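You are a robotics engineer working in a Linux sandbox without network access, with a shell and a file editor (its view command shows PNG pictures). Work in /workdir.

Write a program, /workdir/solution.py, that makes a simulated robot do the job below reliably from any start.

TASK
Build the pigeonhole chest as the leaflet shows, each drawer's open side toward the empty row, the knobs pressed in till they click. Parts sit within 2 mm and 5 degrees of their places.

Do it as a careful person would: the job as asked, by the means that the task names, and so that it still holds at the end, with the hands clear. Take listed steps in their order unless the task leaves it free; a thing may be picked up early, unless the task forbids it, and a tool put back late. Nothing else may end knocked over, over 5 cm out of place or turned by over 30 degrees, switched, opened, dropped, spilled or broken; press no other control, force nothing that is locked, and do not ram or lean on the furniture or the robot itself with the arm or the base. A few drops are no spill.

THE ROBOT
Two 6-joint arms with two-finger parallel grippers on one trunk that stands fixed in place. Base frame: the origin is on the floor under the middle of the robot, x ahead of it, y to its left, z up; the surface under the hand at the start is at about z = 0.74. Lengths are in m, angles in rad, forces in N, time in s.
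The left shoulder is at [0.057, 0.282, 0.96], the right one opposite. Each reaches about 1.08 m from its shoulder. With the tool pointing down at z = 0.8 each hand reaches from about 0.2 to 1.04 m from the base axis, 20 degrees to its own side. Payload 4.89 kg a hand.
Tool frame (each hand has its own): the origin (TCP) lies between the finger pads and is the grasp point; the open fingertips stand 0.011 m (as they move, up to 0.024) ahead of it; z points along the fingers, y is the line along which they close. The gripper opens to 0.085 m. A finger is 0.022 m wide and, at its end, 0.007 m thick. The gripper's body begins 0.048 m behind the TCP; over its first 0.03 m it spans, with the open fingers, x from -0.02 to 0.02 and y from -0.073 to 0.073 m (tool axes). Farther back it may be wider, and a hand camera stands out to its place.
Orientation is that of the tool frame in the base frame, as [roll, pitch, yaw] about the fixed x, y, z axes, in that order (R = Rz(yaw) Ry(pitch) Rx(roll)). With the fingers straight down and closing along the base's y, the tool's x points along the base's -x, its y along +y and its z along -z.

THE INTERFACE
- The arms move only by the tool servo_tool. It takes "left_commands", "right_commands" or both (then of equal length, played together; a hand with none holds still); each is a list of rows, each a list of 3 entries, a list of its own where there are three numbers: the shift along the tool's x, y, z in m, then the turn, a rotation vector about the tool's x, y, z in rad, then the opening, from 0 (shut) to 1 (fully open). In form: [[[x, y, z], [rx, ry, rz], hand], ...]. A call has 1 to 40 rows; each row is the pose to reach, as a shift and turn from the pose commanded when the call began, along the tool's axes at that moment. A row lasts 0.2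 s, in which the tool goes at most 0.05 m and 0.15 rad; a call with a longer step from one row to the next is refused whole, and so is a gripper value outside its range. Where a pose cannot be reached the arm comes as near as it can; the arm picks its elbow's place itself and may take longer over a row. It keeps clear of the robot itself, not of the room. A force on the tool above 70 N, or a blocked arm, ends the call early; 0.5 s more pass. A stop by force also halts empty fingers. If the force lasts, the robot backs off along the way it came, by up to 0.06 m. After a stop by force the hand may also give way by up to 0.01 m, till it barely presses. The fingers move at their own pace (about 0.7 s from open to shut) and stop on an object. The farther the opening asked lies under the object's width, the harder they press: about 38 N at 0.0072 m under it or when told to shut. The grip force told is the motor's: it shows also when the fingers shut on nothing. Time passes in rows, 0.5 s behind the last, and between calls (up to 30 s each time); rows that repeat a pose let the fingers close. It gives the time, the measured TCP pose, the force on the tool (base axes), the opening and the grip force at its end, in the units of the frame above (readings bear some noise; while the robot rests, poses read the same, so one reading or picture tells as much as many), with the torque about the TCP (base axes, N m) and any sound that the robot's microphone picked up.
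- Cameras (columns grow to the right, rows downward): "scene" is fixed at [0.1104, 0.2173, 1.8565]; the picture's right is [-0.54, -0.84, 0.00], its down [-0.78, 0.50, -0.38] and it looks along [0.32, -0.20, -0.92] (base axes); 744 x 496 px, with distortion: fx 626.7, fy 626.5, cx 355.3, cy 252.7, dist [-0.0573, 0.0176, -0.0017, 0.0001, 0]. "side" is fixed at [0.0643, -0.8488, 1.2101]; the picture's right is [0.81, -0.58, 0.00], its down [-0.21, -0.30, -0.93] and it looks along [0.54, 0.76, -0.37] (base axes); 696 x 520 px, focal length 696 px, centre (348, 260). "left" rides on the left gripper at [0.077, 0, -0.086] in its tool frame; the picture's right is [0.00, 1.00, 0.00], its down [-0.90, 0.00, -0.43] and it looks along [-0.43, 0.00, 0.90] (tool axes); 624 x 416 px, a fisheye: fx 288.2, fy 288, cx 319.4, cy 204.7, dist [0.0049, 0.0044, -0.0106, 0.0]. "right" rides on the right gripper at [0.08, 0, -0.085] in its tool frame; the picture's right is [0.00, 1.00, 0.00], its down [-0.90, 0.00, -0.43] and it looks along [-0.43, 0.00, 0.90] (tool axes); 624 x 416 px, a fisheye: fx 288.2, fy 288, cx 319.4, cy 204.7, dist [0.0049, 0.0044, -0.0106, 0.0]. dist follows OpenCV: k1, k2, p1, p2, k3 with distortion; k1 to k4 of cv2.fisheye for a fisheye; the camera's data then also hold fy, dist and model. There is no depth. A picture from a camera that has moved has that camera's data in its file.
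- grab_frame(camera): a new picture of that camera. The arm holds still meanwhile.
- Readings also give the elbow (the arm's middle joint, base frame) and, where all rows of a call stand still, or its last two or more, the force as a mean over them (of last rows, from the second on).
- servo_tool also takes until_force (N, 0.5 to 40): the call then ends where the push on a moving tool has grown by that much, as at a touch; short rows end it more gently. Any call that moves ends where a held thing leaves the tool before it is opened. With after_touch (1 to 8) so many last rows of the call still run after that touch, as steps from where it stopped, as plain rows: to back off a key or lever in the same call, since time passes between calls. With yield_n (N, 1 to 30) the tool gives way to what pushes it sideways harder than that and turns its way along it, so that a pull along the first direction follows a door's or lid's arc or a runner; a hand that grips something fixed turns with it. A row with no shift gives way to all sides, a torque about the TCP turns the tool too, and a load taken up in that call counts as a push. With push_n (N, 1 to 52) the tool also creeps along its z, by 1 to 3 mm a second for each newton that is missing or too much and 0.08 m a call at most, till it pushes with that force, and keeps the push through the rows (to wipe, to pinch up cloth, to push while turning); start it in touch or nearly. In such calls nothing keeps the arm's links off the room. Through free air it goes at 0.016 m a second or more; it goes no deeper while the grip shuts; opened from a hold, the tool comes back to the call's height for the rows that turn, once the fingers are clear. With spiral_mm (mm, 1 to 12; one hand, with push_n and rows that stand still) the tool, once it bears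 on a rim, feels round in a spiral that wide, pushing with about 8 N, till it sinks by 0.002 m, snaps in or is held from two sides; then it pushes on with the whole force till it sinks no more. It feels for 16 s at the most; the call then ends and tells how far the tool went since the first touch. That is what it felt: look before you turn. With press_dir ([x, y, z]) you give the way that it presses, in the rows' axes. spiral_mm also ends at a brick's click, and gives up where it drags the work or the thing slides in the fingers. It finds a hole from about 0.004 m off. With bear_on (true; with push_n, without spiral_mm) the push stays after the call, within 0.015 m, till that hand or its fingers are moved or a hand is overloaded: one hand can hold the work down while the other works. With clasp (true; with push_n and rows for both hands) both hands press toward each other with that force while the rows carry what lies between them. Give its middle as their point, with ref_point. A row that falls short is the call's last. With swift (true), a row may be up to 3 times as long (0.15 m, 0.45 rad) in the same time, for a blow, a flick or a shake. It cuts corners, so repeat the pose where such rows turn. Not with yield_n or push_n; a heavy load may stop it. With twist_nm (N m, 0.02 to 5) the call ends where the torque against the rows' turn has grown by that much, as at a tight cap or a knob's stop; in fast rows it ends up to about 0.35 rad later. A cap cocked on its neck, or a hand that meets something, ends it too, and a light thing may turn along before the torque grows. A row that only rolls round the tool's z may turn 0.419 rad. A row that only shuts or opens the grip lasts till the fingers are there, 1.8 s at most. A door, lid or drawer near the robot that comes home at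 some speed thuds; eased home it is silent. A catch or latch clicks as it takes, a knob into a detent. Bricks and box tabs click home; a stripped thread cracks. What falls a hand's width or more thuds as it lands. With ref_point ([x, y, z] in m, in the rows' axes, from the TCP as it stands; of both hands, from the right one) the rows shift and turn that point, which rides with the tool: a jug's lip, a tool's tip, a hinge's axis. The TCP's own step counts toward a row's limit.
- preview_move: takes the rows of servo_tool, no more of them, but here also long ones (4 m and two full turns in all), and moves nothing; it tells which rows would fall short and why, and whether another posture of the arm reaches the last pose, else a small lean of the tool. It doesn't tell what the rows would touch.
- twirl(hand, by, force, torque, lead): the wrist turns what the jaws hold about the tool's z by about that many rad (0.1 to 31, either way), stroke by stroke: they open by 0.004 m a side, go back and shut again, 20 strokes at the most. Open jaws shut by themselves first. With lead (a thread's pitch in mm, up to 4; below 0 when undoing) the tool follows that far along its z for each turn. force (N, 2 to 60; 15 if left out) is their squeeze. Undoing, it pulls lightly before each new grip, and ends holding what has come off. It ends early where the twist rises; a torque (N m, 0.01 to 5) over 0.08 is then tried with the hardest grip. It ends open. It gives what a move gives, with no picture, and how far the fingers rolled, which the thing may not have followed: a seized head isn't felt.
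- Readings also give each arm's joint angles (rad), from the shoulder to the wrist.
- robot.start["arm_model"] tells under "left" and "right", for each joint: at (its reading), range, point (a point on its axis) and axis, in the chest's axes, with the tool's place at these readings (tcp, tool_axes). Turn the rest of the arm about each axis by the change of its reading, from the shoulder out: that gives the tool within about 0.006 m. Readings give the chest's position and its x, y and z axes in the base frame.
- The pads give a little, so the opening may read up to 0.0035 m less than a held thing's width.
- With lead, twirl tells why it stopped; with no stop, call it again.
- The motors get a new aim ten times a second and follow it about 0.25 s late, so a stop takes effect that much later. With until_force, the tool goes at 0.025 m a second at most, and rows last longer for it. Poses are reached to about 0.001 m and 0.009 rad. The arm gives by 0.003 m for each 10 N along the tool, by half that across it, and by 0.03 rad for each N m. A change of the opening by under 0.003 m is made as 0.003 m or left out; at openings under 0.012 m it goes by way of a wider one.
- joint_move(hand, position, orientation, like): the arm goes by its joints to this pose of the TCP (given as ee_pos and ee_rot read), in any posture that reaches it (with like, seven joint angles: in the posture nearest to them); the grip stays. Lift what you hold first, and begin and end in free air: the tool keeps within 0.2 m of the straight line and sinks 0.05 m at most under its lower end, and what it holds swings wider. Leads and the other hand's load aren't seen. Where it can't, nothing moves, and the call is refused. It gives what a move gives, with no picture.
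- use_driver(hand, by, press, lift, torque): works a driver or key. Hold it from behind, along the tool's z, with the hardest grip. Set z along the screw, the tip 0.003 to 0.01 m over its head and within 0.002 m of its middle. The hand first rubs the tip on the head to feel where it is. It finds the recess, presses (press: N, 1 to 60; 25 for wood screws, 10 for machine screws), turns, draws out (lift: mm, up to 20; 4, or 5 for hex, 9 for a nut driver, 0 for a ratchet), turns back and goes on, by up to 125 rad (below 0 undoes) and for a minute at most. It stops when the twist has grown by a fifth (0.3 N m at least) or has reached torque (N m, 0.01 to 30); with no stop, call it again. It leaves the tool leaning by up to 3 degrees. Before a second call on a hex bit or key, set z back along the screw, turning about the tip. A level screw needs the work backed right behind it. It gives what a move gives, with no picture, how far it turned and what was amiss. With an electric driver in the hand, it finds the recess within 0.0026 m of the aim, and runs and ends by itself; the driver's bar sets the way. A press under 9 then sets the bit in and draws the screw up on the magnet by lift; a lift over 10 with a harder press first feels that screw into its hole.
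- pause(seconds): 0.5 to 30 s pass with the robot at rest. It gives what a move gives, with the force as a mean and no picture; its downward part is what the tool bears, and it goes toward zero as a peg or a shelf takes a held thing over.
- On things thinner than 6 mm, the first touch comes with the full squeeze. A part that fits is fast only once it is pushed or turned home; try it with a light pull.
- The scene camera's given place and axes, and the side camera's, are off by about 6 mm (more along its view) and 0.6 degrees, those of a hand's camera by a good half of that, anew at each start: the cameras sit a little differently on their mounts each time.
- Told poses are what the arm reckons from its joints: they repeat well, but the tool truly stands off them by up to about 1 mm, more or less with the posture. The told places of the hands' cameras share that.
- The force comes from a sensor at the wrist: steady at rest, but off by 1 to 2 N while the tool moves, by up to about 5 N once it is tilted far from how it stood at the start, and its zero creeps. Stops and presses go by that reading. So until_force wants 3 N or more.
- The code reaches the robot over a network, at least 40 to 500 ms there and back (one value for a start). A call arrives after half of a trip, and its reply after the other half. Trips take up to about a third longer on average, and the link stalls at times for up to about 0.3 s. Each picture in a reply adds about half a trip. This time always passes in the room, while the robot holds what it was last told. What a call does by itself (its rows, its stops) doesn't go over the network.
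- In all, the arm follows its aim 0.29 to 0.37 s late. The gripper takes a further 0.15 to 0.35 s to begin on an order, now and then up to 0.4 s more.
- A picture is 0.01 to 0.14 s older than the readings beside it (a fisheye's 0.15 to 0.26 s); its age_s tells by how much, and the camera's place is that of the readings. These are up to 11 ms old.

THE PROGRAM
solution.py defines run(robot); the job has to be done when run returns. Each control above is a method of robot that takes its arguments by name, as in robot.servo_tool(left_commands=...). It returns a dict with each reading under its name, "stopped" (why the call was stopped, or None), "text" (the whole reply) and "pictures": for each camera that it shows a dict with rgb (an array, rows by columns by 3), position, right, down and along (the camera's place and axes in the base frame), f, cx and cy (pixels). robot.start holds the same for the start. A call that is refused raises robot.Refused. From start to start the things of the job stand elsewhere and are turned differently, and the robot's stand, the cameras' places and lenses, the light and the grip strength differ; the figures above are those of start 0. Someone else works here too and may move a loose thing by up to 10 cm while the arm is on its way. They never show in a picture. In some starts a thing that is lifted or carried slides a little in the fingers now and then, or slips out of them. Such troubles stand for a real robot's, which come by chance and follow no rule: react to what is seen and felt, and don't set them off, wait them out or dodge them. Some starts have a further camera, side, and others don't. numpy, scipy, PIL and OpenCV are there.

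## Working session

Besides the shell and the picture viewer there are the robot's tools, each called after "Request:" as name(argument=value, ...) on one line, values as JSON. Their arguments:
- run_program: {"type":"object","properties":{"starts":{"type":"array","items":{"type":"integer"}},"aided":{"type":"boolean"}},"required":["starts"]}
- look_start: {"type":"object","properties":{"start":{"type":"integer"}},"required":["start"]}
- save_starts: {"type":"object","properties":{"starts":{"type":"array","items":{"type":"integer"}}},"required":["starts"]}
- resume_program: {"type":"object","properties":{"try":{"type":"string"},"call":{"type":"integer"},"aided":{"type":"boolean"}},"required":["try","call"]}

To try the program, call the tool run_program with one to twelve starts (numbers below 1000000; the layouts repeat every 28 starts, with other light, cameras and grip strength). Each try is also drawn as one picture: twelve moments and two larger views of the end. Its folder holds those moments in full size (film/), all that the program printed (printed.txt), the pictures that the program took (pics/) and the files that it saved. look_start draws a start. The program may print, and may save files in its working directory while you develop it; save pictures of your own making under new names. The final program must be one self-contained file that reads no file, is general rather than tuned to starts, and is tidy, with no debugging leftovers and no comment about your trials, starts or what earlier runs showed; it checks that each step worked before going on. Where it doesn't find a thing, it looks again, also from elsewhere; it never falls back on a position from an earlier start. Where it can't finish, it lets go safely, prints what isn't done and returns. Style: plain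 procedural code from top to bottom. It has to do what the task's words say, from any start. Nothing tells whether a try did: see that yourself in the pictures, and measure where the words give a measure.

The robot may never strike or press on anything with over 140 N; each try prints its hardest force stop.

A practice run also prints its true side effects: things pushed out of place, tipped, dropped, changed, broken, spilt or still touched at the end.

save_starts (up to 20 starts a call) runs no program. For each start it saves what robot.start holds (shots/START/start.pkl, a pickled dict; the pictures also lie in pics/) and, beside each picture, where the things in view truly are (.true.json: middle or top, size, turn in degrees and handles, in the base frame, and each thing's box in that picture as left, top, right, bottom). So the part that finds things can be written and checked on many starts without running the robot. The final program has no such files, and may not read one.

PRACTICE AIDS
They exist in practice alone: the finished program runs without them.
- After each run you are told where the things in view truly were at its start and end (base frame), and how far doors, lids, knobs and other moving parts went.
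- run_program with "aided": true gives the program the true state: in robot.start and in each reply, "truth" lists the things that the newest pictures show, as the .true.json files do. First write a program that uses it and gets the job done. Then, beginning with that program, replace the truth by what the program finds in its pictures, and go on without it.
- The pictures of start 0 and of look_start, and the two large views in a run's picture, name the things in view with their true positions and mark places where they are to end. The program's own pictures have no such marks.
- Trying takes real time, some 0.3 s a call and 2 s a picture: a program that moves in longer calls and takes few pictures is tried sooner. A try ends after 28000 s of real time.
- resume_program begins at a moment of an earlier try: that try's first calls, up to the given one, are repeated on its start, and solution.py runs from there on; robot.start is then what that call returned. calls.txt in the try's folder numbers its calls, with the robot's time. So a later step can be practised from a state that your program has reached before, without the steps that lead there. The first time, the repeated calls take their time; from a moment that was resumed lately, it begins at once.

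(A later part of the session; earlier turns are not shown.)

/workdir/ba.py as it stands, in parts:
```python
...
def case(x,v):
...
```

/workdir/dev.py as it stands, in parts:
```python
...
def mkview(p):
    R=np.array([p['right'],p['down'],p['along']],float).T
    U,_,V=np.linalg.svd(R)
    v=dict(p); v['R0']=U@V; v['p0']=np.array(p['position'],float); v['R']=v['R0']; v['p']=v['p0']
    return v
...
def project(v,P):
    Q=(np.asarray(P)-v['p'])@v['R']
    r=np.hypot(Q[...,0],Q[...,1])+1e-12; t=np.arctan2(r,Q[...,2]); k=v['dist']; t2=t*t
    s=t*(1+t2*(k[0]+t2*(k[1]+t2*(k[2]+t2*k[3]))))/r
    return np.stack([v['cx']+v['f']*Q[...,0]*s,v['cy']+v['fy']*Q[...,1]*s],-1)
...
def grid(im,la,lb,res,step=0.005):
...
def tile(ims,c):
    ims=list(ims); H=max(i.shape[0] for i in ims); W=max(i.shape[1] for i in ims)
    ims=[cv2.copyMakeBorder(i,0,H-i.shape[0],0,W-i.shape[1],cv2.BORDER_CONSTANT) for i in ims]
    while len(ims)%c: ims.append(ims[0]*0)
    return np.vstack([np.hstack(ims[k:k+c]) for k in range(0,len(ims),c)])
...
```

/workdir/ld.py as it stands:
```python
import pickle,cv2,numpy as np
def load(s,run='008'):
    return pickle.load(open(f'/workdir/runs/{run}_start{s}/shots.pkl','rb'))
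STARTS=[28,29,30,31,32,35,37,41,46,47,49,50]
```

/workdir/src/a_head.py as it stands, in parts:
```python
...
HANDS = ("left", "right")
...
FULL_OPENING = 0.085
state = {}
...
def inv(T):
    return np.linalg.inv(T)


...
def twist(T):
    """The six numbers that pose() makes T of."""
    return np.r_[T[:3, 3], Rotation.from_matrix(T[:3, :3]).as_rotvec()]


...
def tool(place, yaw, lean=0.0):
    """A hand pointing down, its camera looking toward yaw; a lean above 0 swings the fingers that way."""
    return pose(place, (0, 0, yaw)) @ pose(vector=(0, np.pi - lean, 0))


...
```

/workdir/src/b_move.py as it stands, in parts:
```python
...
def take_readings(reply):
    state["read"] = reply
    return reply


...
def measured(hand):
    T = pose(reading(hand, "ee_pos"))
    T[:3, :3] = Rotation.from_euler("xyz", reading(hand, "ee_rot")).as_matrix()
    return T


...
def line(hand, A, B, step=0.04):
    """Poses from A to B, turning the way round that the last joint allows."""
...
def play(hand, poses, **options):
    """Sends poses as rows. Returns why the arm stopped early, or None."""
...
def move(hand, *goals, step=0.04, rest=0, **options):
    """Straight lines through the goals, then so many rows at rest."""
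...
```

View /workdir/v/a.png

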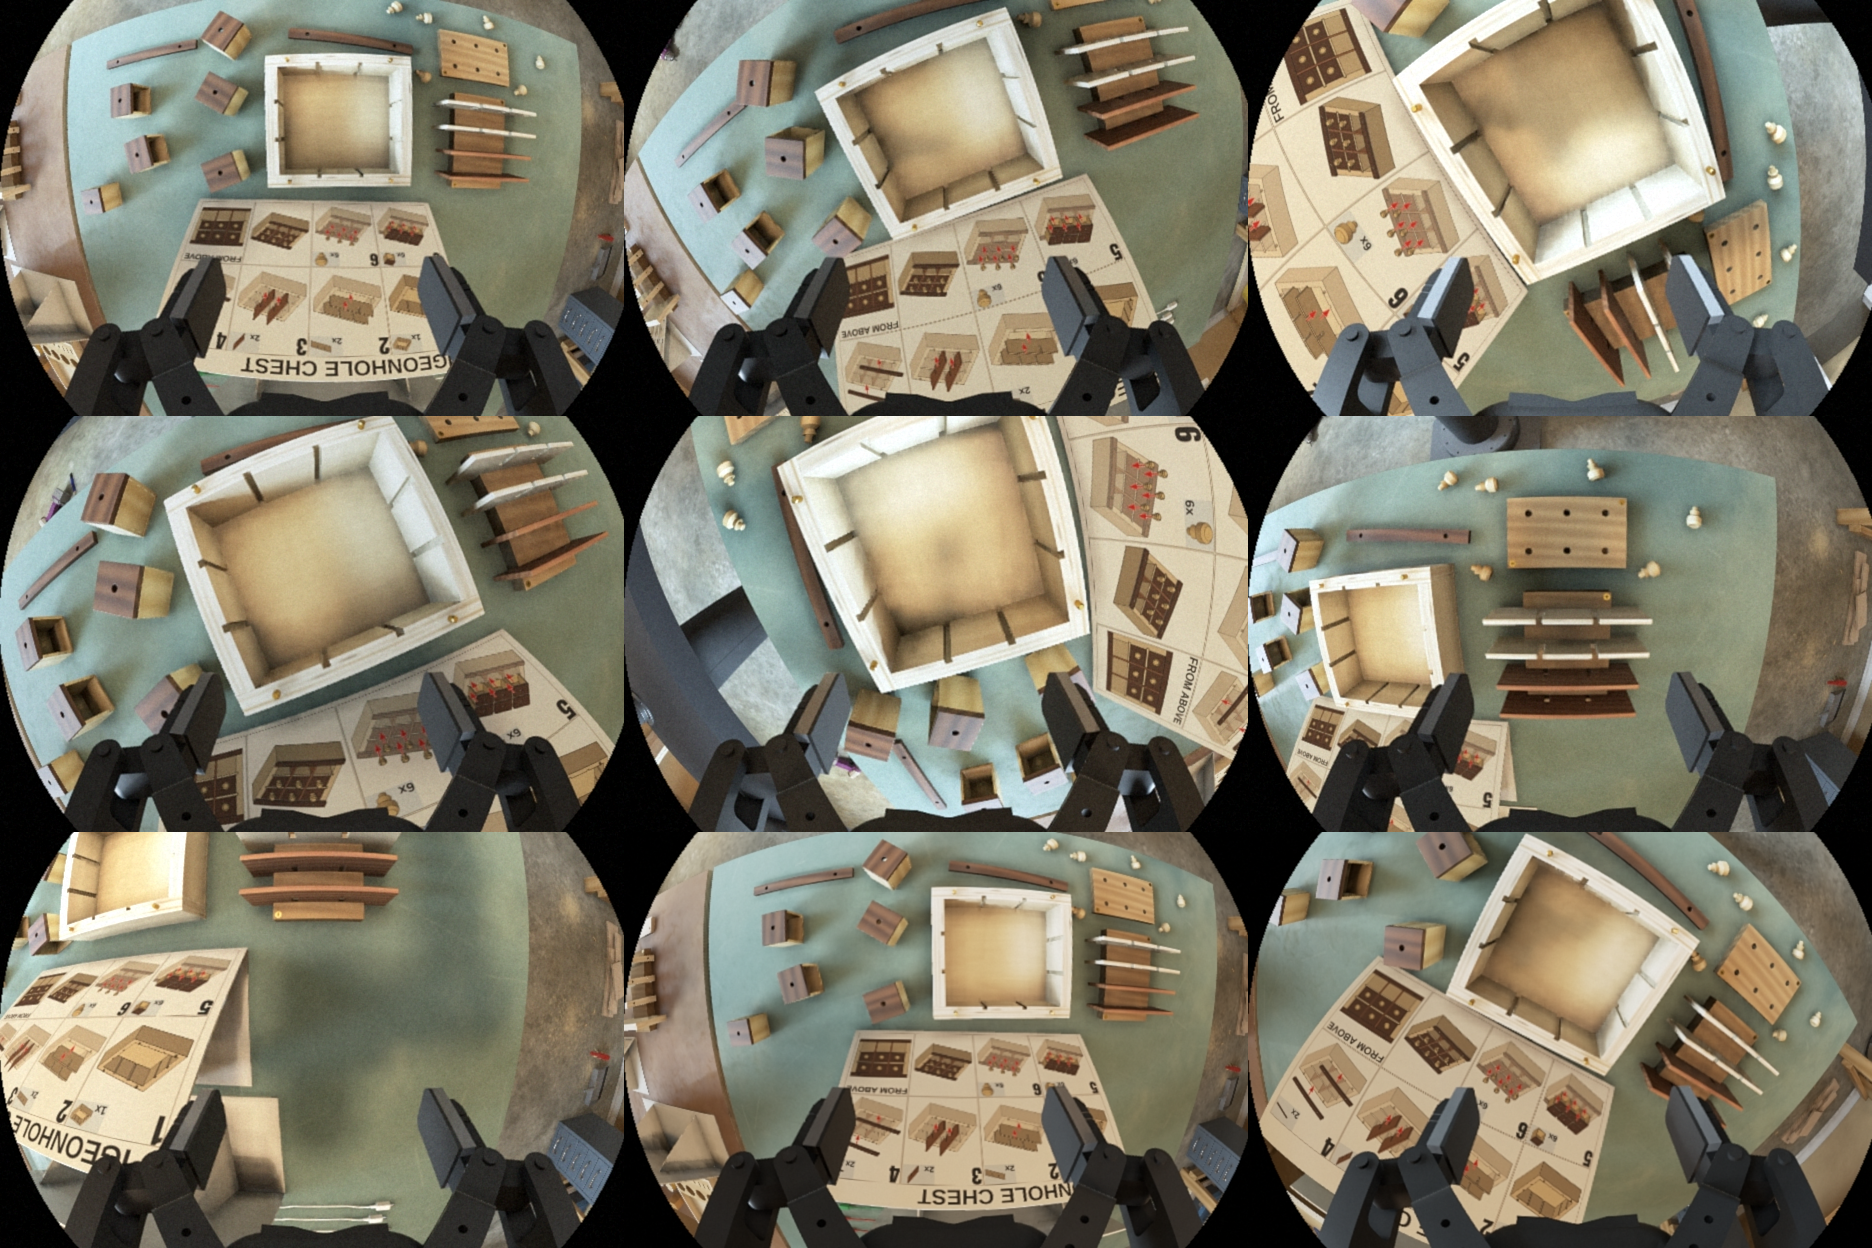

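View /workdir/v/b.png

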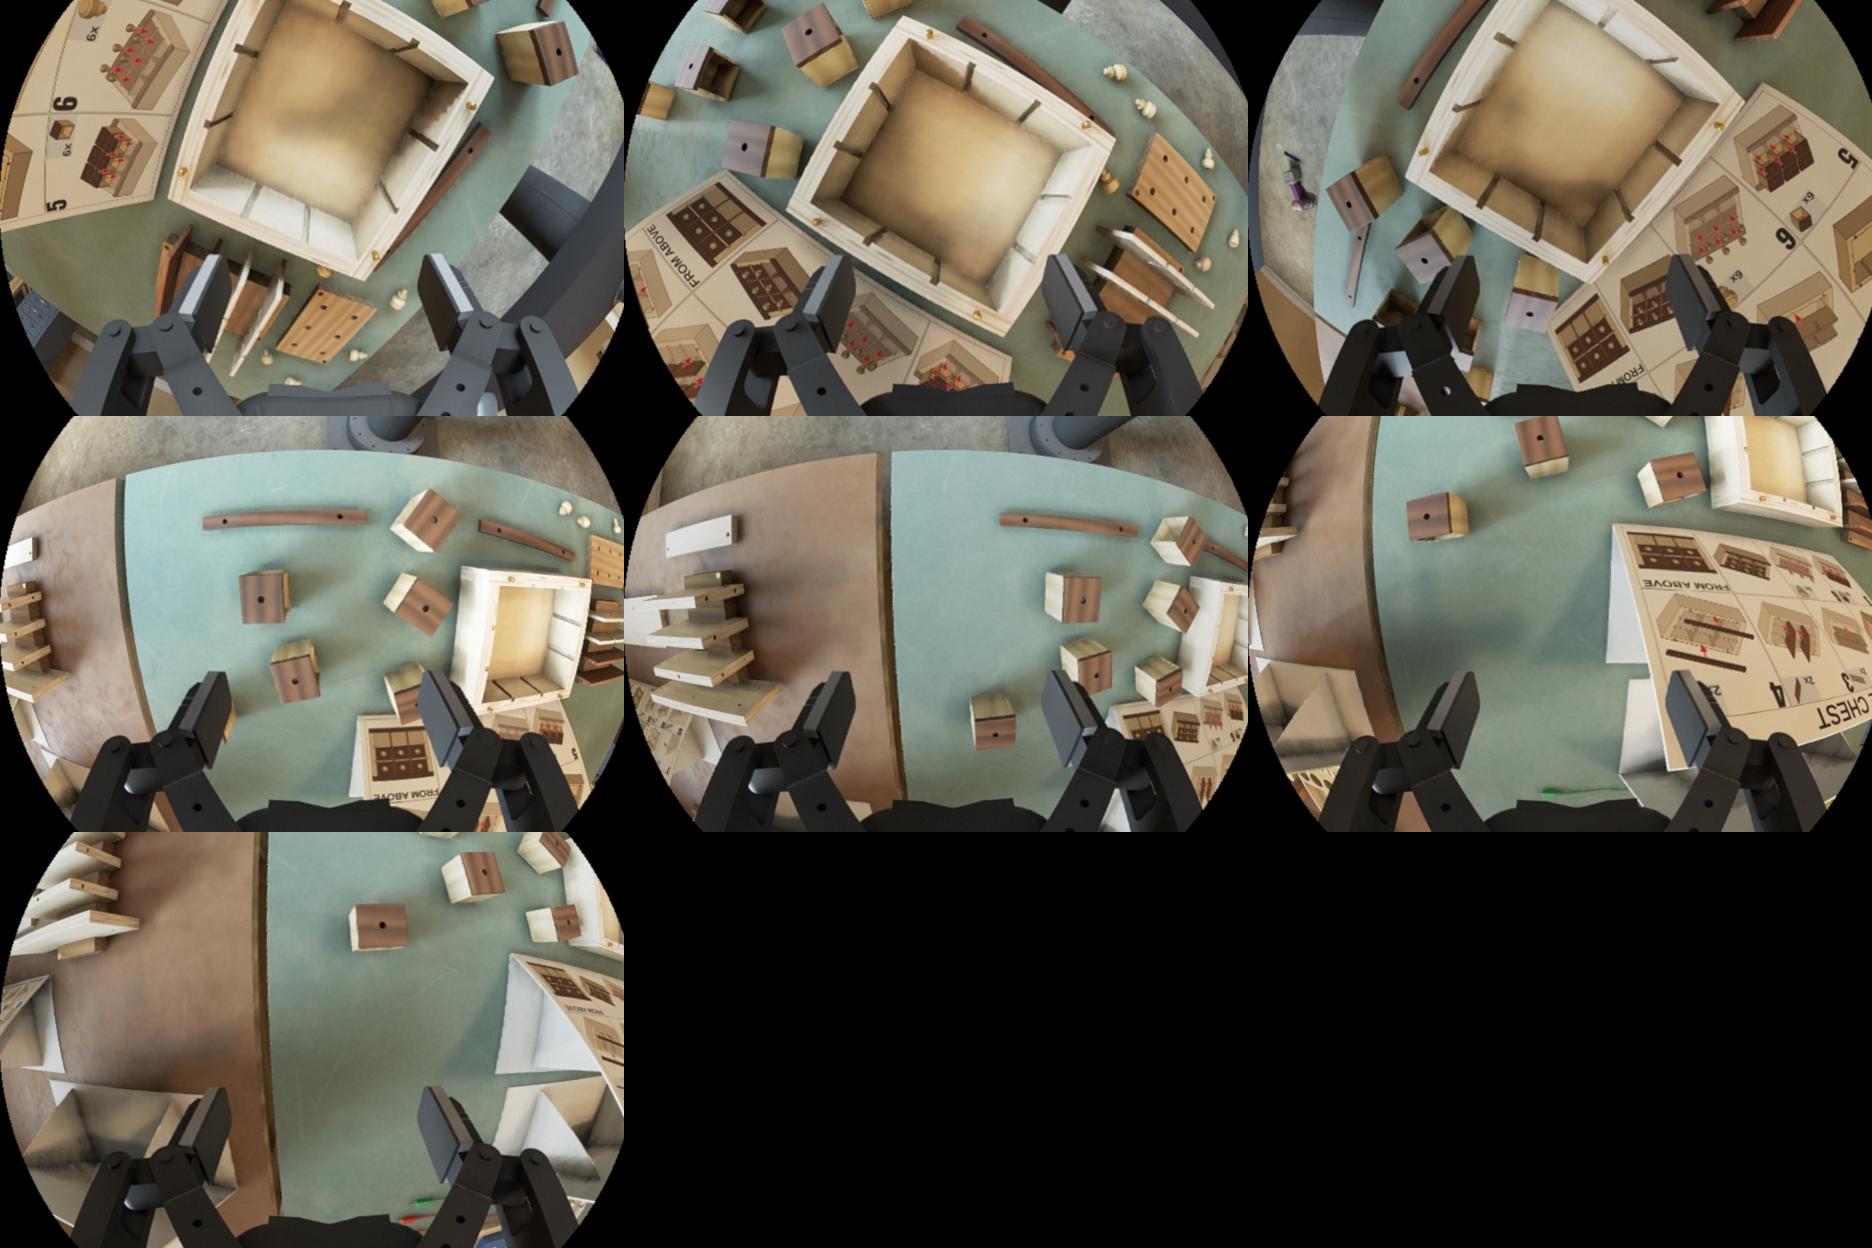

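```bash
cd /workdir; python -c "
from ld import *; from dev import tile
ims=[]
for s in STARTS:
    sh,st,pp=load(s); ims.append(sh[0][2]['rgb'][...,::-1])
cv2.imwrite('v/a.png',tile(ims,3))
"
```

```text
(no output)
```

View /workdir/v/a.png

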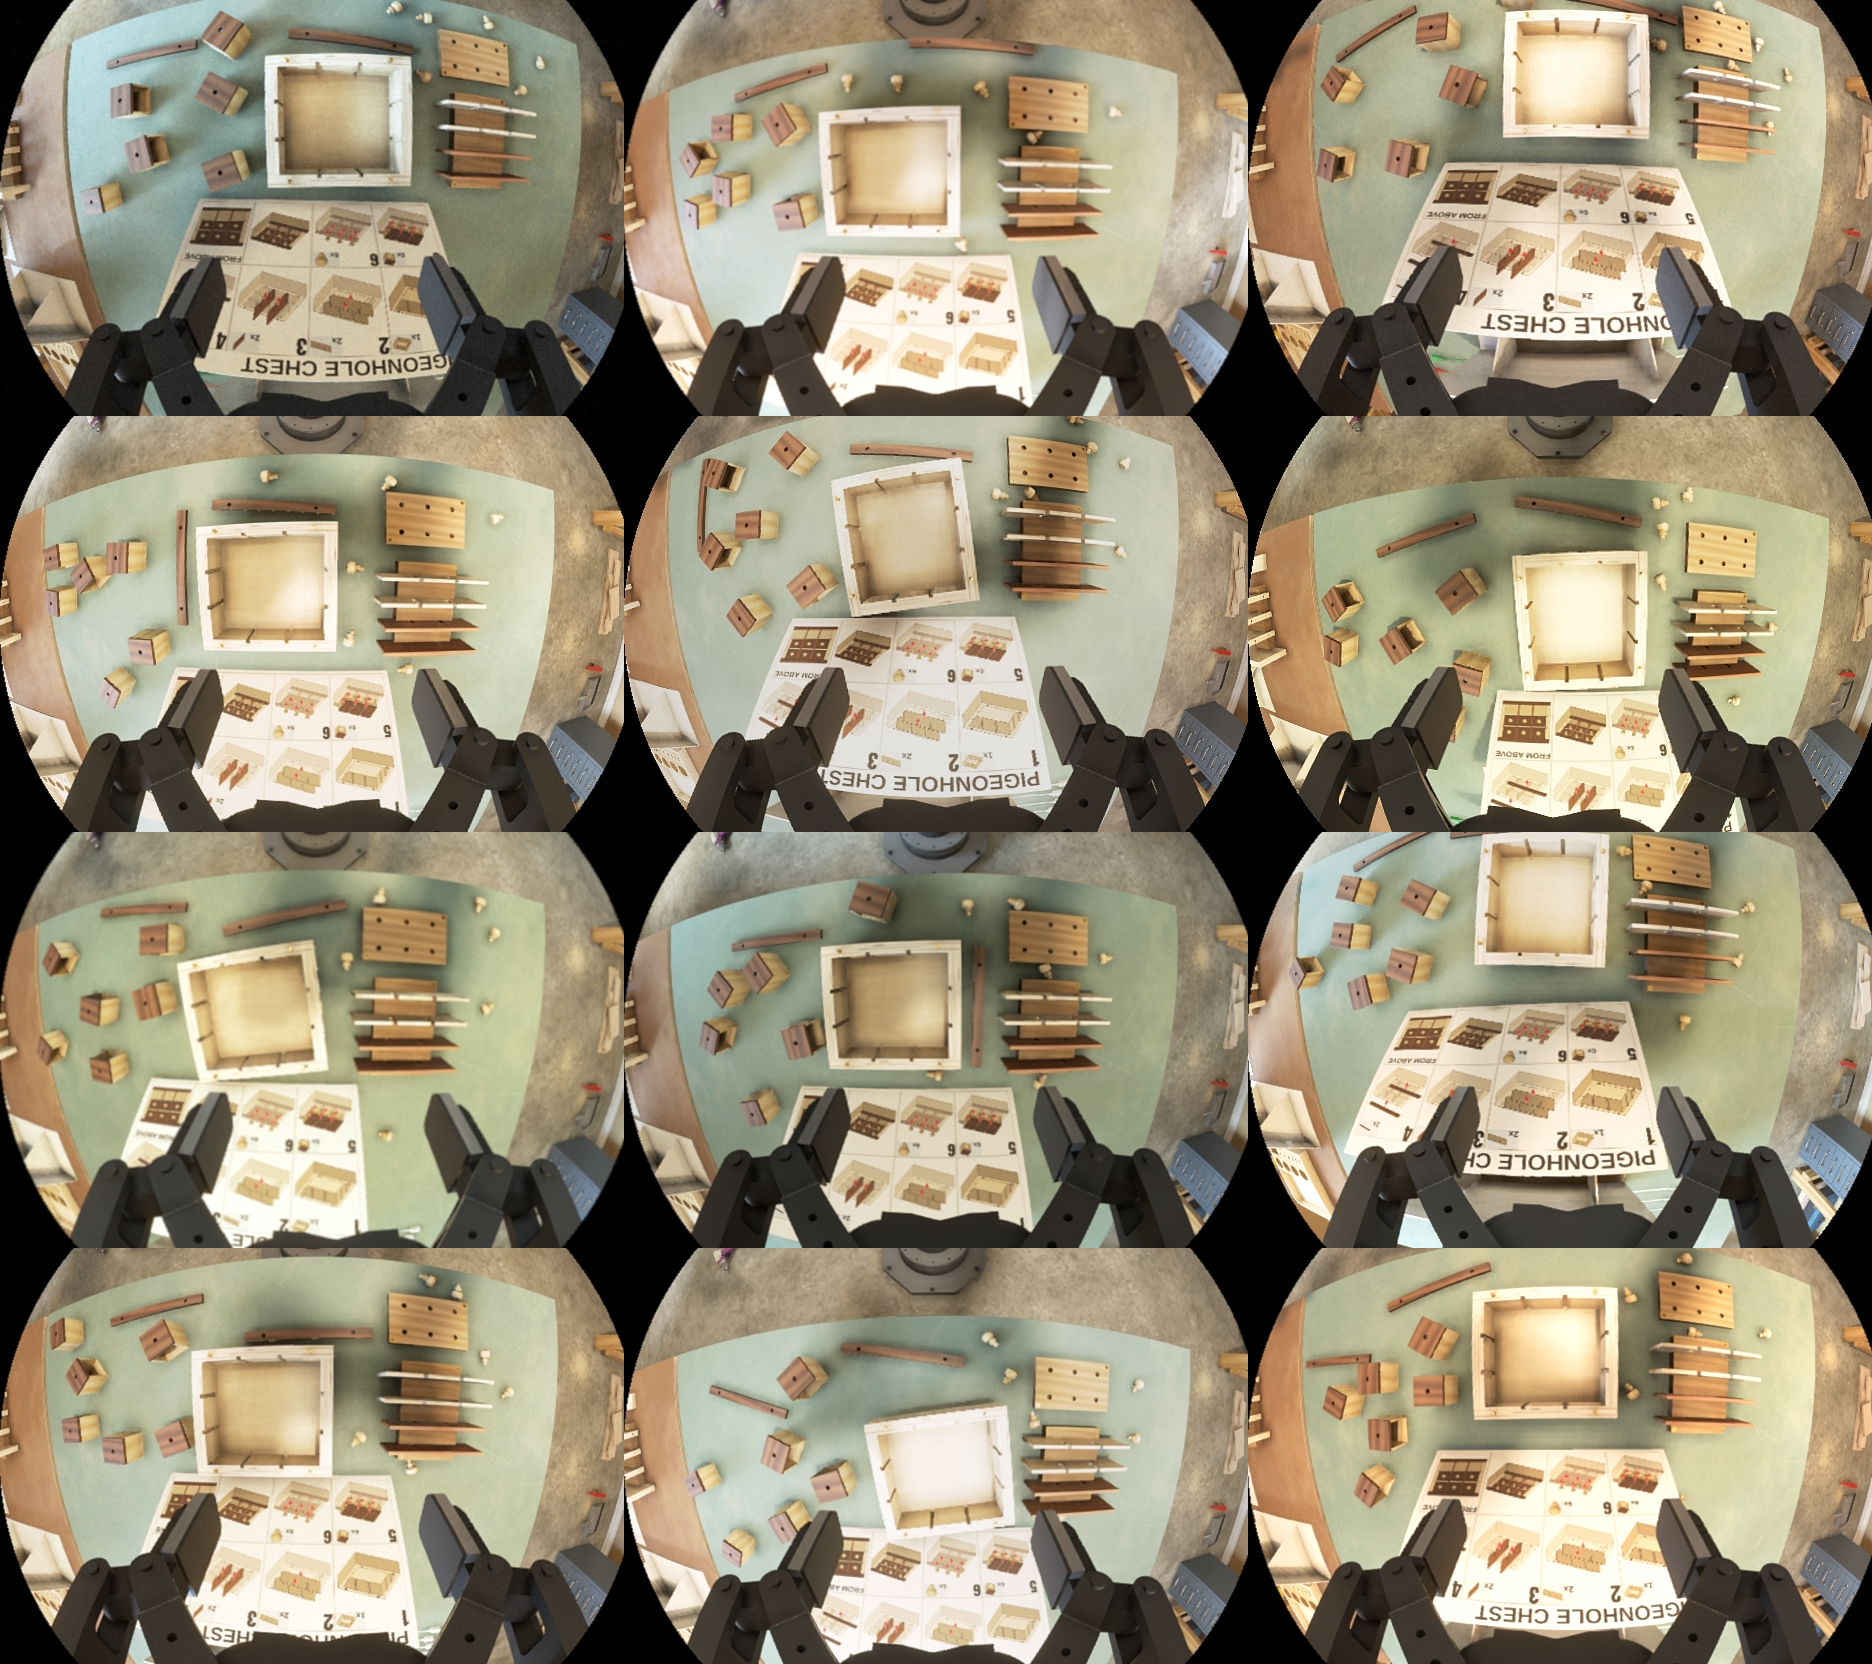

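```bash
cd /workdir; cat > st1.py <<'E'
import json,glob,numpy as np,pickle
def things(s):
    d={}
    for f in sorted(glob.glob(f'shots/{s}/pics/*.true.json')):
        j=json.load(open(f))
        j=j if isinstance(j,list) else j.get('things',j)
        for t in j: d[(t['name'],tuple(t['centre']))]=t
    return list(d.values())
def dist(t,P):
    a=np.radians(t['yaw']);R=np.array([[np.cos(a),-np.sin(a)],[np.sin(a),np.cos(a)]])
    q=np.abs((np.atleast_2d(P)-t['centre'][:2])@R)-np.array(t['size'][:2])/2
    return np.linalg.norm(np.clip(q,0,None),axis=1)
def outline(t,n=20):
    a=np.radians(t['yaw']);R=np.array([[np.cos(a),-np.sin(a)],[np.sin(a),np.cos(a)]])
    u=np.linspace(-1,1,n);o=np.ones(n)
    return (np.vstack([np.c_[u,o],np.c_[u,-o],np.c_[o,u],np.c_[-o,u]])*np.array(t['size'][:2])/2)@R.T+t['centre'][:2]
if __name__=='__main__':
  for s in range(28):
    T=things(s); case=[t for t in T if 'case' in t['name']][0]
    tall=[t for t in T if 'case' in t['name'] or 'drawer' in t['name']]
    out=[]
    for t in T:
        if 'strip' in t['name']:
            a=np.radians(t['yaw']);d=np.array([np.cos(a),np.sin(a)])
            r=[]
            for off in (0,-.04,.04,-.08,.08):
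                P=np.array(t['centre'][:2])+np.outer(off+np.array([-.015,0,.015]),d)
                r.append(min(dist(o,P).min() for o in tall))
            out.append('%3d/%3d/%3d'%(r[0]*1e3,max(r[:3])*1e3,max(r)*1e3))
    dr=[t for t in T if 'drawer' in t['name']]
    g=min(dist(o,outline(t)).min() for t in dr for o in dr if o is not t); gc=min(dist(case,outline(t)).min() for t in dr)
    print(s,out,'drawer gap %d case %d'%(g*1e3,gc*1e3),case['centre'][:2],case['yaw'],sum('knob' in t['name'] for t in T))
E
python st1.py; python -c "
from ld import *
sh,st,pp=load(28); p=sh[1][2]; print({k:v for k,v in p.items() if k!='rgb'}); print(sh[1][3])
from dev import *
for s in sh[:7]:
    v=mkview(s[2]); T=np.eye(4); T[:3,:3]=v['R']; T[:3,3]=v['p']; M=np.linalg.inv(s[3])@T; print(np.round(M[:3,3]*1e3,2),np.round(Rot.from_matrix(M[:3,:3]).as_rotvec(),4))
"
```

```text
0 [' 44/ 49/ 54', ' 67/ 70/ 72'] drawer gap 36 case 43 [0.596, 0.06] -89.0 3
1 ['119/127/147', ' 61/ 61/ 61'] drawer gap 49 case 45 [0.675, -0.05] -90.0 3
2 [' 44/ 51/ 55', ' 74/103/103'] drawer gap 48 case 32 [0.525, 0.05] -90.0 3
3 [' 34/ 37/ 40', ' 63/ 65/ 65'] drawer gap 38 case 109 [0.675, -0.05] -90.0 3
4 [' 42/ 52/ 62', ' 65/ 81/ 81'] drawer gap 36 case 38 [0.601, -0.026] -173.0 3
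5 ['105/108/111', ' 50/ 67/ 84'] drawer gap 57 case 72 [0.568, 0.058] -90.0 3
6 ['114/114/114', ' 34/ 34/ 38'] drawer gap 33 case 30 [0.575, 0.0] -90.0 3
7 [' 67/ 76/ 84', '102/118/118'] drawer gap 39 case 60 [0.734, 0.058] -177.0 3
8 [' 41/ 42/ 51', '127/147/174'] drawer gap 37 case 16 [0.583, 0.093] -90.0 3
9 [' 52/ 55/ 61', ' 56/ 87/120'] drawer gap 50 case 31 [0.69, -0.081] -83.0 3
10 [' 70/ 86/101', ' 58/ 65/ 79'] drawer gap 20 case 36 [0.676, 0.07] -93.0 3
11 ['124/127/131', ' 76/ 95/100'] drawer gap 28 case 39 [0.71, -0.019] -96.0 3
12 [' 34/ 35/ 40', ' 94/108/119'] drawer gap 26 case 38 [0.695, -0.012] -89.0 3
13 [' 34/ 35/ 36', ' 25/ 37/ 52'] drawer gap 38 case 33 [0.675, -0.05] -90.0 3
14 [' 66/ 68/ 70', '123/131/131'] drawer gap 24 case 22 [0.516, -0.106] -98.0 3
15 [' 53/ 67/ 81', ' 42/ 49/ 78'] drawer gap 42 case 51 [0.525, -0.05] -90.0 3
16 [' 46/ 53/ 59', ' 98/101/117'] drawer gap 36 case 36 [0.635, 0.069] 84.0 3
17 [' 99/103/119', '117/122/122'] drawer gap 39 case 58 [0.603, 0.079] 8.0 3
18 [' 45/ 45/ 64', ' 75/ 99/128'] drawer gap 41 case 76 [0.504, -0.01] 178.0 3
19 [' 28/ 29/ 40', ' 56/ 73/ 91'] drawer gap 45 case 15 [0.67, -0.059] -90.0 3
20 [' 52/ 62/ 73', '107/107/107'] drawer gap 35 case 41 [0.66, -0.055] -89.0 3
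21 ['100/100/100', ' 99/137/163'] drawer gap 52 case 55 [0.759, 0.035] -82.0 3
22 [' 73/ 75/ 92', ' 60/ 87/121'] drawer gap 27 case 47 [0.575, 0.0] -90.0 3
23 [' 34/ 36/ 37', ' 97/ 97/ 97'] drawer gap 36 case 63 [0.555, 0.015] -87.0 3
24 ['121/126/139', ' 97/118/118'] drawer gap 28 case 47 [0.699, -0.137] 82.0 3
25 [' 39/ 54/ 69', ' 34/ 43/ 59'] drawer gap 34 case 60 [0.579, 0.029] -73.0 3
26 [' 55/ 65/ 65', ' 68/ 91/ 91'] drawer gap 46 case 40 [0.63, -0.04] -77.0 3
27 [' 84/ 86/ 89', ' 94/107/124'] drawer gap 44 case 19 [0.617, -0.005] -92.0 3
{'position': array([0.5429, 0.079 , 1.1165]), 'right': array([0.372 , 0.9282, 0.002 ]), 'down': array([ 0.838 , -0.3368,  0.4293]), 'along': array([ 0.3991, -0.158 , -0.9032]), 'f': 288.2, 'cx': 319.4, 'cy': 204.7, 'fy': 288.0, 'dist': array([ 0.0049,  0.0044, -0.0106,  0.    ]), 'model': 'fisheye', 'age_s': 0.206}
[[-0.92769985  0.37332452  0.00134123  0.6144    ]
 [ 0.37332693  0.92769386  0.0033329   0.0513    ]
 [ 0.          0.00359265 -0.99999355  1.0302    ]
 [ 0.          0.          0.          1.        ]]
[ 76.95   0.17 -86.16] [-0.3475 -0.35    1.5411]
[ 76.67  -0.69 -86.3 ] [-0.3469 -0.3488  1.5409]
[ 7.687e+01 -5.000e-02 -8.627e+01] [-0.349  -0.3468  1.543 ]
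[ 76.79  -0.37 -86.41] [-0.3473 -0.3485  1.5415]
[ 7.64e+01  6.00e-02 -8.62e+01] [-0.3481 -0.351   1.541 ]
[ 76.4   -0.52 -86.45] [-0.3464 -0.3482  1.5421]
[ 77.08  -0.52 -86.31] [-0.3464 -0.3484  1.5423]
```

```bash
cd /workdir; cat > exp2.py <<'E'


def run(robot):
    state.update(robot=robot, read=robot.start)
    state["aim"] = {h: measured(h) for h in HANDS}
    state["grip"] = {h: FULL_OPENING for h in HANDS}
    def cam(p):
        T=np.eye(4); R=np.array([p['right'],p['down'],p['along']],float).T; U,_,V=np.linalg.svd(R); T[:3,:3]=U@V; T[:3,3]=p['position']; return T
    h='left'
    M=inv(measured(h))@cam(robot.start['pictures'][h])
    f=lambda T:' '.join('%5.1f'%a for a in twist(inv(state['aim'][h])@T)*1e3)
    out=open('log.txt','w')
    for k,g in enumerate([tool((0.55,0.1,1.0),0),tool((0.55,0.1,0.98),1.0),tool((0.6,0.3,0.95),-1.0),tool((0.6,0.3,0.94),-1.0),tool((0.6,0.301,0.94),-1.0)]):
        move(h,g,rest=k%2*2)
        print('move ',f(measured(h)),state['read']['time_s'],file=out)
        for i in range(4):
            p=robot.grab_frame(camera=h)['pictures'][h]
            print(' pic ',f(cam(p)@inv(M)),file=out)
            take_readings(robot.pause(seconds=0.5 if i<3 else 5)) if k!=2 else play(h,[state['aim'][h]])
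            print(' wait',f(measured(h)),state['read']['time_s'],file=out)
E
cat src/a_head.py src/b_move.py exp2.py > solution.py
```

```text
(no output)
```

Request:
run_program(starts=[0])

```text
start 0: the program ran to its end; ended at 61 s after 45 calls; force stops 0; side effects: none; picture: runs/009_start0/film.png
truly, at the start (base frame, m): pigeonhole case middle [0.596, 0.06, 0.782], turned -89.0 degrees; slotted shelf middle [0.56, 0.32, 0.781], turned -90.0 degrees; slotted shelf middle [0.6, 0.32, 0.781], turned -90.0 degrees; slotted upright middle [0.64, 0.32, 0.781], turned -90.0 degrees; slotted upright middle [0.68, 0.32, 0.781], turned -90.0 degrees; small drawer middle [0.636, -0.28, 0.775], turned -167.0 degrees; small drawer middle [0.547, -0.129, 0.775], turned -122.0 degrees; small drawer middle [0.445, -0.122, 0.775], turned -35.0 degrees; small drawer middle [0.673, -0.124, 0.775], turned 108.0 degrees; small drawer middle [0.537, -0.316, 0.775], turned -178.0 degrees; small drawer middle [0.717, -0.413, 0.775], turned 95.0 degrees; edge strip middle [0.45, 0.085, 0.745], turned -96.0 degrees; edge strip middle [0.441, -0.3, 0.745], turned -89.0 degrees; maple knob middle [0.384, 0.161, 0.75], turned -52.0 degrees; maple knob middle [0.509, 0.426, 0.75], turned -63.0 degrees; maple knob middle [0.396, 0.217, 0.75], turned -83.0 degrees
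truly, at the end (base frame, m): pigeonhole case middle [0.596, 0.06, 0.782], turned -89.0 degrees; slotted shelf middle [0.56, 0.32, 0.781], turned -90.0 degrees; slotted shelf middle [0.6, 0.32, 0.781], turned -90.0 degrees; slotted upright middle [0.64, 0.32, 0.781], turned -90.0 degrees; slotted upright middle [0.68, 0.32, 0.781], turned -90.0 degrees; small drawer middle [0.636, -0.28, 0.775], turned -167.0 degrees; small drawer middle [0.547, -0.129, 0.775], turned -122.0 degrees; small drawer middle [0.445, -0.122, 0.775], turned -35.0 degrees; small drawer middle [0.673, -0.124, 0.775], turned 108.0 degrees; small drawer middle [0.537, -0.316, 0.775], turned -178.0 degrees; small drawer middle [0.717, -0.413, 0.775], turned 95.0 degrees; edge strip middle [0.45, 0.085, 0.745], turned -96.0 degrees; edge strip middle [0.441, -0.3, 0.745], turned -89.0 degrees; maple knob middle [0.384, 0.161, 0.75], turned -52.0 degrees; maple knob middle [0.509, 0.426, 0.75], turned -63.0 degrees; maple knob middle [0.396, 0.217, 0.75], turned -83.0 degrees
```

```bash
cd /workdir; cat runs/009_start0/log.txt
```

```text
move    0.4  -0.5   0.1  -1.6   0.0  -1.6 2.0
 pic    0.5  -0.3   0.3  -0.3  -0.1  -1.5
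 wait   0.3  -0.1   0.1   0.6  -0.0  -1.6 3.5
 pic    0.5  -0.1   0.2   0.4  -0.3  -1.5
 wait   0.3  -0.1   0.1   0.6  -0.0  -1.6 5.2
 pic    0.5  -0.1   0.2   0.4  -0.3  -1.5
 wait   0.3  -0.1   0.1   0.6  -0.0  -1.6 6.7
 pic    0.5  -0.1   0.2   0.4  -0.3  -1.5
 wait   0.3  -0.2   0.1   0.6  -0.0  -1.6 12.8
move    0.2  -0.0   0.2  -3.6   1.0   5.4 16.2
 pic    0.4   0.4  -0.1  -2.5   0.1   4.6
 wait   0.2  -0.0   0.2  -1.6   1.0   5.4 17.6
 pic    0.4   0.4  -0.1  -2.4   0.1   4.8
 wait   0.2  -0.0   0.2  -1.6   1.0   5.4 19.1
 pic    0.4   0.4  -0.1  -2.4   0.1   4.8
 wait   0.2  -0.0   0.2  -1.6   1.0   5.4 20.6
 pic    0.4   0.4  -0.1  -2.5   0.1   4.8
 wait   0.2  -0.0   0.2  -1.6   1.0   5.4 26.7
move    0.2   0.1   0.1   3.6  -5.0  -1.4 31.4
 pic    0.1  -0.3   0.1   3.3  -4.5  -3.0
 wait  -0.1   0.1   0.0   1.6  -4.0  -3.4 32.9
 pic   -0.1  -0.4   0.1   3.2  -4.1  -3.5
 wait  -0.1   0.1   0.0   1.6  -4.0  -3.4 34.3
 pic   -0.0  -0.4   0.1   3.2  -4.1  -3.5
 wait  -0.1   0.1   0.0   1.6  -4.0  -3.4 35.7
 pic   -0.0  -0.4   0.1   3.2  -4.1  -3.5
 wait  -0.1   0.1   0.0   1.6  -4.0  -3.4 37.2
move   -0.3  -0.2  -0.1   1.6  -4.0  -3.4 38.7
 pic    0.0  -0.4  -0.2   3.2  -3.7  -3.7
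 wait  -0.3  -0.2  -0.1   1.6  -4.0  -3.4 40.2
 pic    0.0  -0.4  -0.2   3.2  -3.7  -3.7
 wait  -0.3  -0.2  -0.1   1.6  -4.0  -3.4 41.7
 pic    0.0  -0.4  -0.2   3.2  -3.7  -3.7
 wait  -0.3  -0.2  -0.1   1.6  -4.0  -3.4 43.2
 pic    0.0  -0.4  -0.2   3.2  -3.7  -3.7
 wait  -0.3  -0.2  -0.1   1.6  -4.0  -3.4 49.3
move   -0.5   0.6  -0.2   1.6  -4.0  -3.4 50.4
 pic   -0.6  -0.1  -0.3   3.4  -3.7  -3.9
 wait  -0.5   0.6  -0.2   1.6  -4.0  -3.4 52.0
 pic   -0.6  -0.2  -0.3   3.3  -3.7  -3.8
 wait  -0.5   0.6  -0.2   1.6  -4.0  -3.4 53.6
 pic   -0.6  -0.1  -0.3   3.3  -3.7  -3.8
 wait  -0.5   0.6  -0.2   1.6  -4.0  -3.4 55.1
 pic   -0.6  -0.2  -0.3   3.3  -3.7  -3.9
 wait  -0.5   0.6  -0.2   1.6  -4.0  -3.4 61.2
```

```bash
cd /workdir; cat > col.py <<'E'
from ld import *; from dev import *
import matplotlib; matplotlib.use('Agg'); import matplotlib.pyplot as plt
fig,ax=plt.subplots(3,4,figsize=(18,13))
for s,A in zip(STARTS,ax.flat):
    sh,st,pp=load(s)
    for k in (5,12):
        v=mkview(sh[k][2]); im=cv2.GaussianBlur(v['rgb'],(0,0),1).astype(float)+4
        a=np.log(im[...,0]/im[...,1]); b=np.log(im[...,1]/im[...,2])
        def put(P,c,sz=6):
            uv=project(v,np.array(P)); ok=(uv[:,0]>60)&(uv[:,0]<560)&(uv[:,1]>5)&(uv[:,1]<250); u=uv[ok].astype(int)
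            A.scatter(a[u[:,1],u[:,0]],b[u[:,1],u[:,0]],s=sz,c=c)
        X,Y=np.meshgrid(np.arange(.42,.7,.006),np.arange(-.5,.5,.006)); put(np.c_[X.ravel(),Y.ravel(),X.ravel()*0+.74],'0.8',1)
        for t in st['truth']:
            R=Rz(np.radians(t['yaw'])); c=np.array(t['centre'])
            if 'drawer' in t['name']: put([c+R@[x,y,.035] for x in(-.013,0,.013) for y in (-.012,.012)],'r')
            if 'strip' in t['name']: put([c+R@[x,0,.005] for x in np.arange(-.05,.05,.01)],'m')
            if 'knob' in t['name']: put([c+R@[x,0,.003] for x in (-.008,-.006)],'b',14)
            if 'case' in t['name']: put([c+R@[x,y,.034] for x in np.arange(-.05,.05,.01) for y in (-.09,.09)],'orange')
    A.set_xlim(-.5,.8); A.set_ylim(-.3,.8); A.grid(); A.set_title(str(s))
plt.tight_layout(); plt.savefig('v/a.png',dpi=80)
E
python col.py
```

```text
Traceback (most recent call last):
  File "/workdir/col.py", line 2, in <module>
    import matplotlib; matplotlib.use('Agg'); import matplotlib.pyplot as plt
    ^^^^^^^^^^^^^^^^^
ModuleNotFoundError: No module named 'matplotlib'
```

View /workdir/v/a.png

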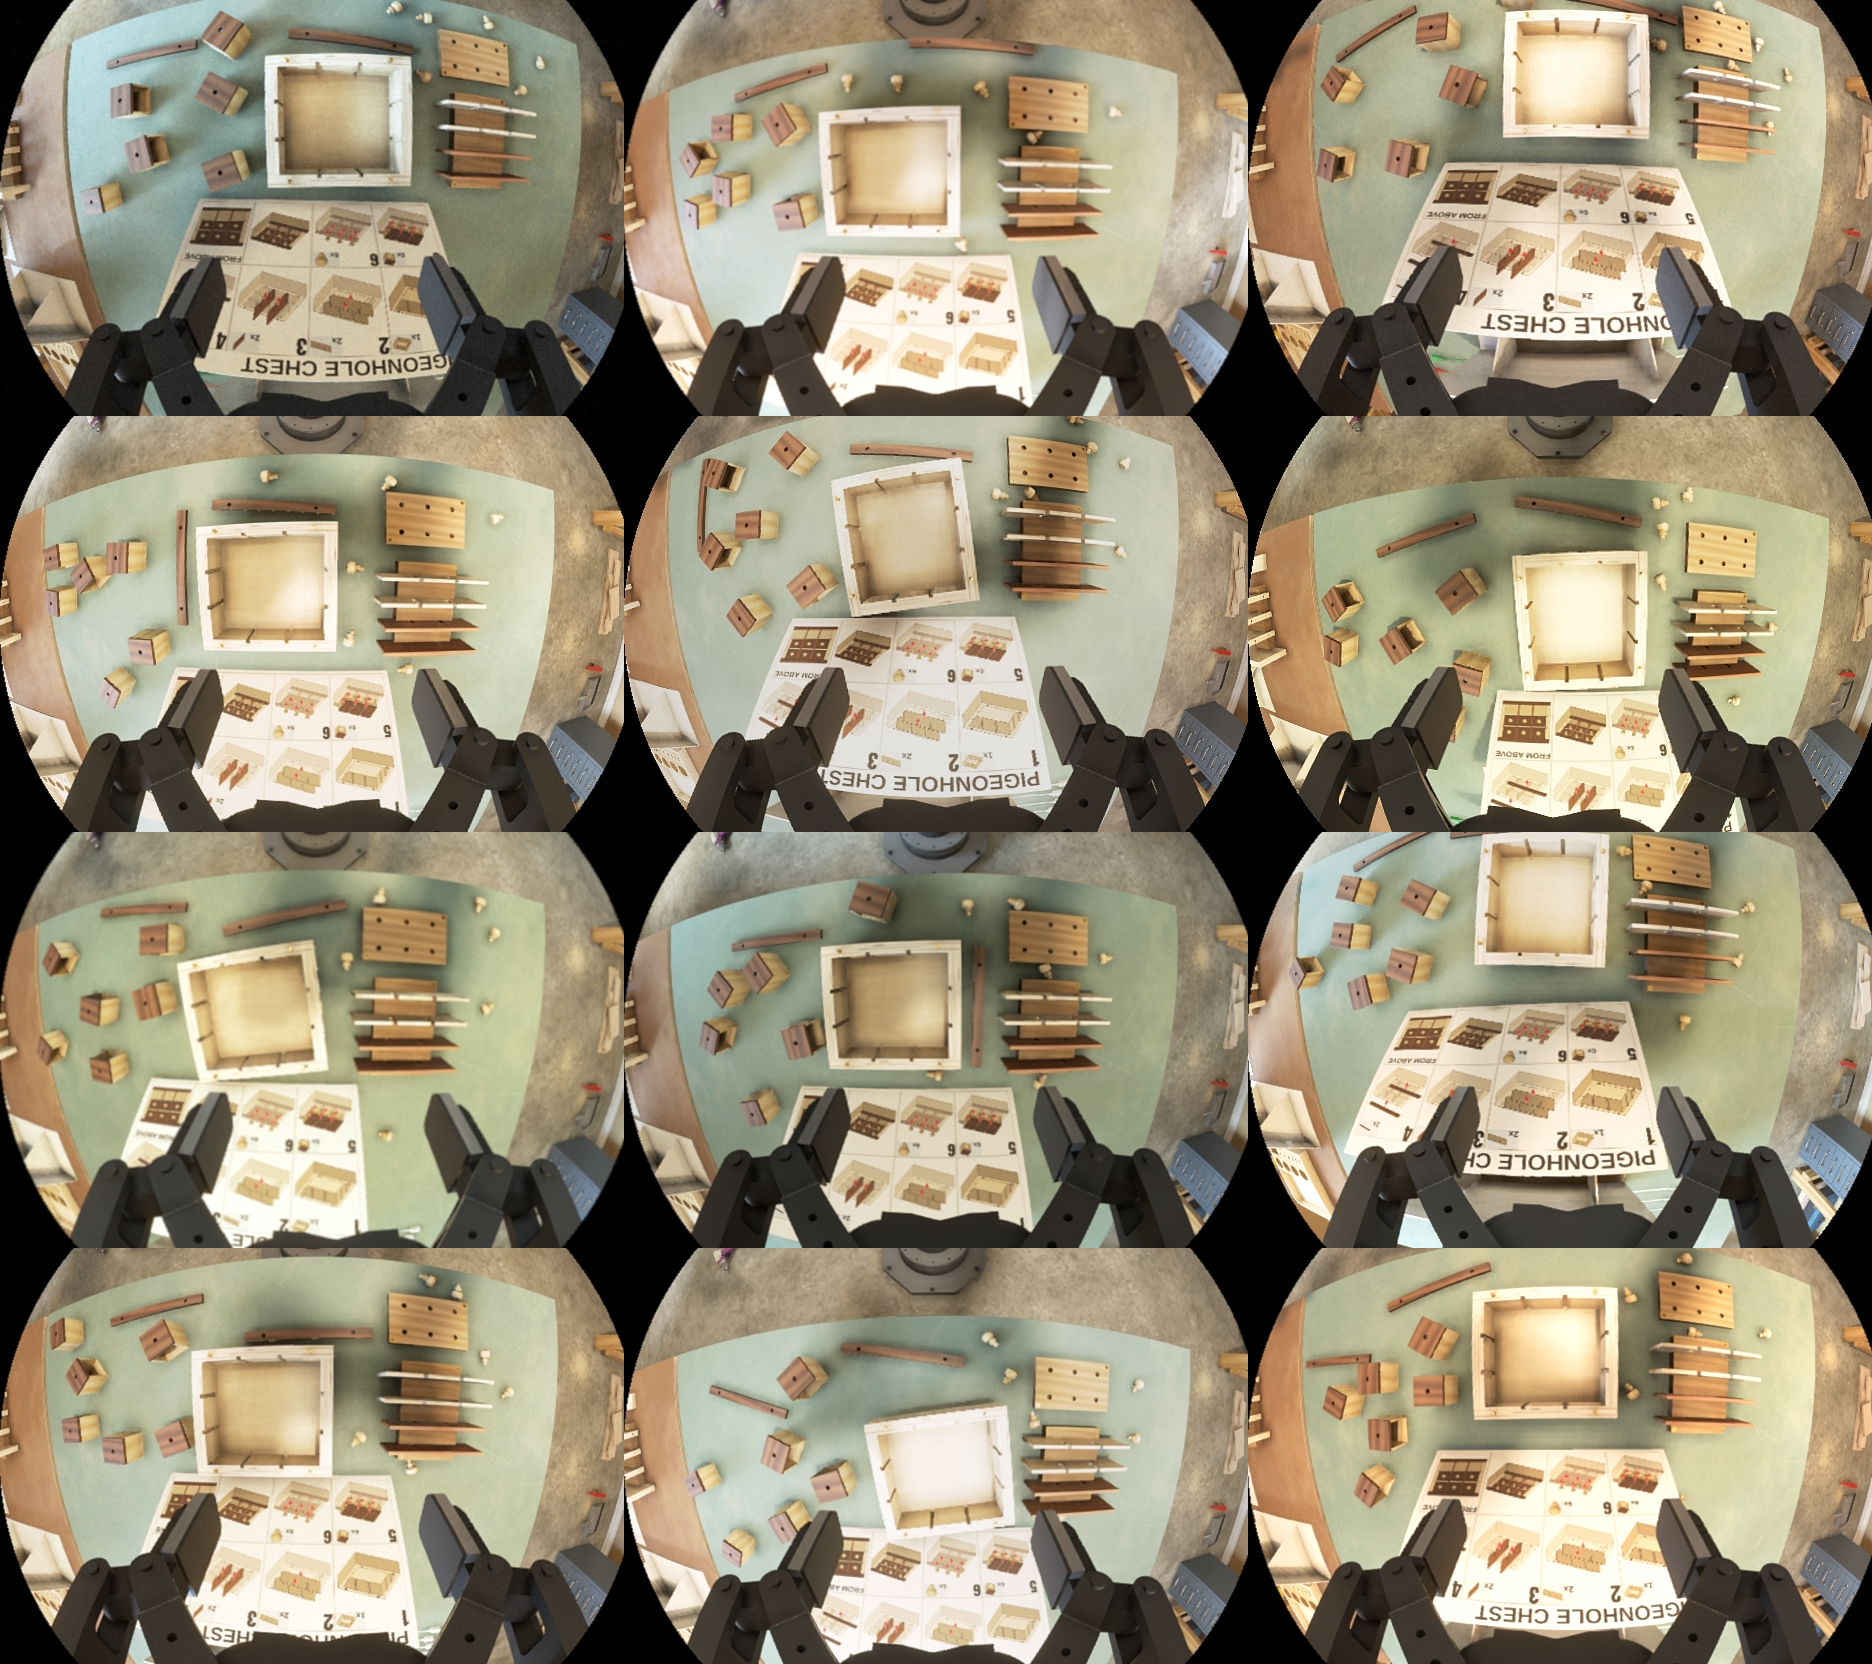

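```bash
cd /workdir; cat > col.py <<'E'
from ld import *; from dev import *
ims=[]
for s in STARTS:
    sh,st,pp=load(s); A=np.full((270,330,3),255,np.uint8)
    f=lambda a,b:(int((a+.4)*300),int((.7-b)*300))
    for g in np.arange(-.4,.8,.1):
        c=(0,0,0) if abs(g)<.01 else (225,225,225)
        cv2.line(A,f(g,-1),f(g,1),c); cv2.line(A,f(-1,g),f(1,g),c)
    for k in (5,12):
        v=mkview(sh[k][2]); im=cv2.GaussianBlur(v['rgb'],(0,0),1).astype(float)+4
        a=np.log(im[...,0]/im[...,1]); b=np.log(im[...,1]/im[...,2])
        def put(P,c,sz=2):
            uv=project(v,np.array(P)); ok=(uv[:,0]>60)&(uv[:,0]<560)&(uv[:,1]>5)&(uv[:,1]<250)
            for u in uv[ok].astype(int): cv2.circle(A,f(a[u[1],u[0]],b[u[1],u[0]]),sz,c,-1)
        X,Y=np.meshgrid(np.arange(.42,.7,.006),np.arange(-.5,.5,.006)); put(np.c_[X.ravel(),Y.ravel(),X.ravel()*0+.74],(150,150,150),0)
        for t in st['truth']:
            R=Rz(np.radians(t['yaw'])); c=np.array(t['centre'])
            if 'drawer' in t['name']: put([c+R@[x,y,.035] for x in(-.013,0,.013) for y in (-.012,.012)],(0,0,255))
            if 'strip' in t['name']: put([c+R@[x,0,.005] for x in np.arange(-.05,.05,.01)],(255,0,255))
            if 'knob' in t['name']: put([c+R@[x,0,.003] for x in (-.008,-.006)],(255,0,0))
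            if 'case' in t['name']: put([c+R@[x,y,.034] for x in np.arange(-.05,.05,.01) for y in (-.09,.09)],(0,180,255))
    ims.append(A)
cv2.imwrite('v/c.png',tile(ims,4))
E
python col.py
```

```text
(no output)
```

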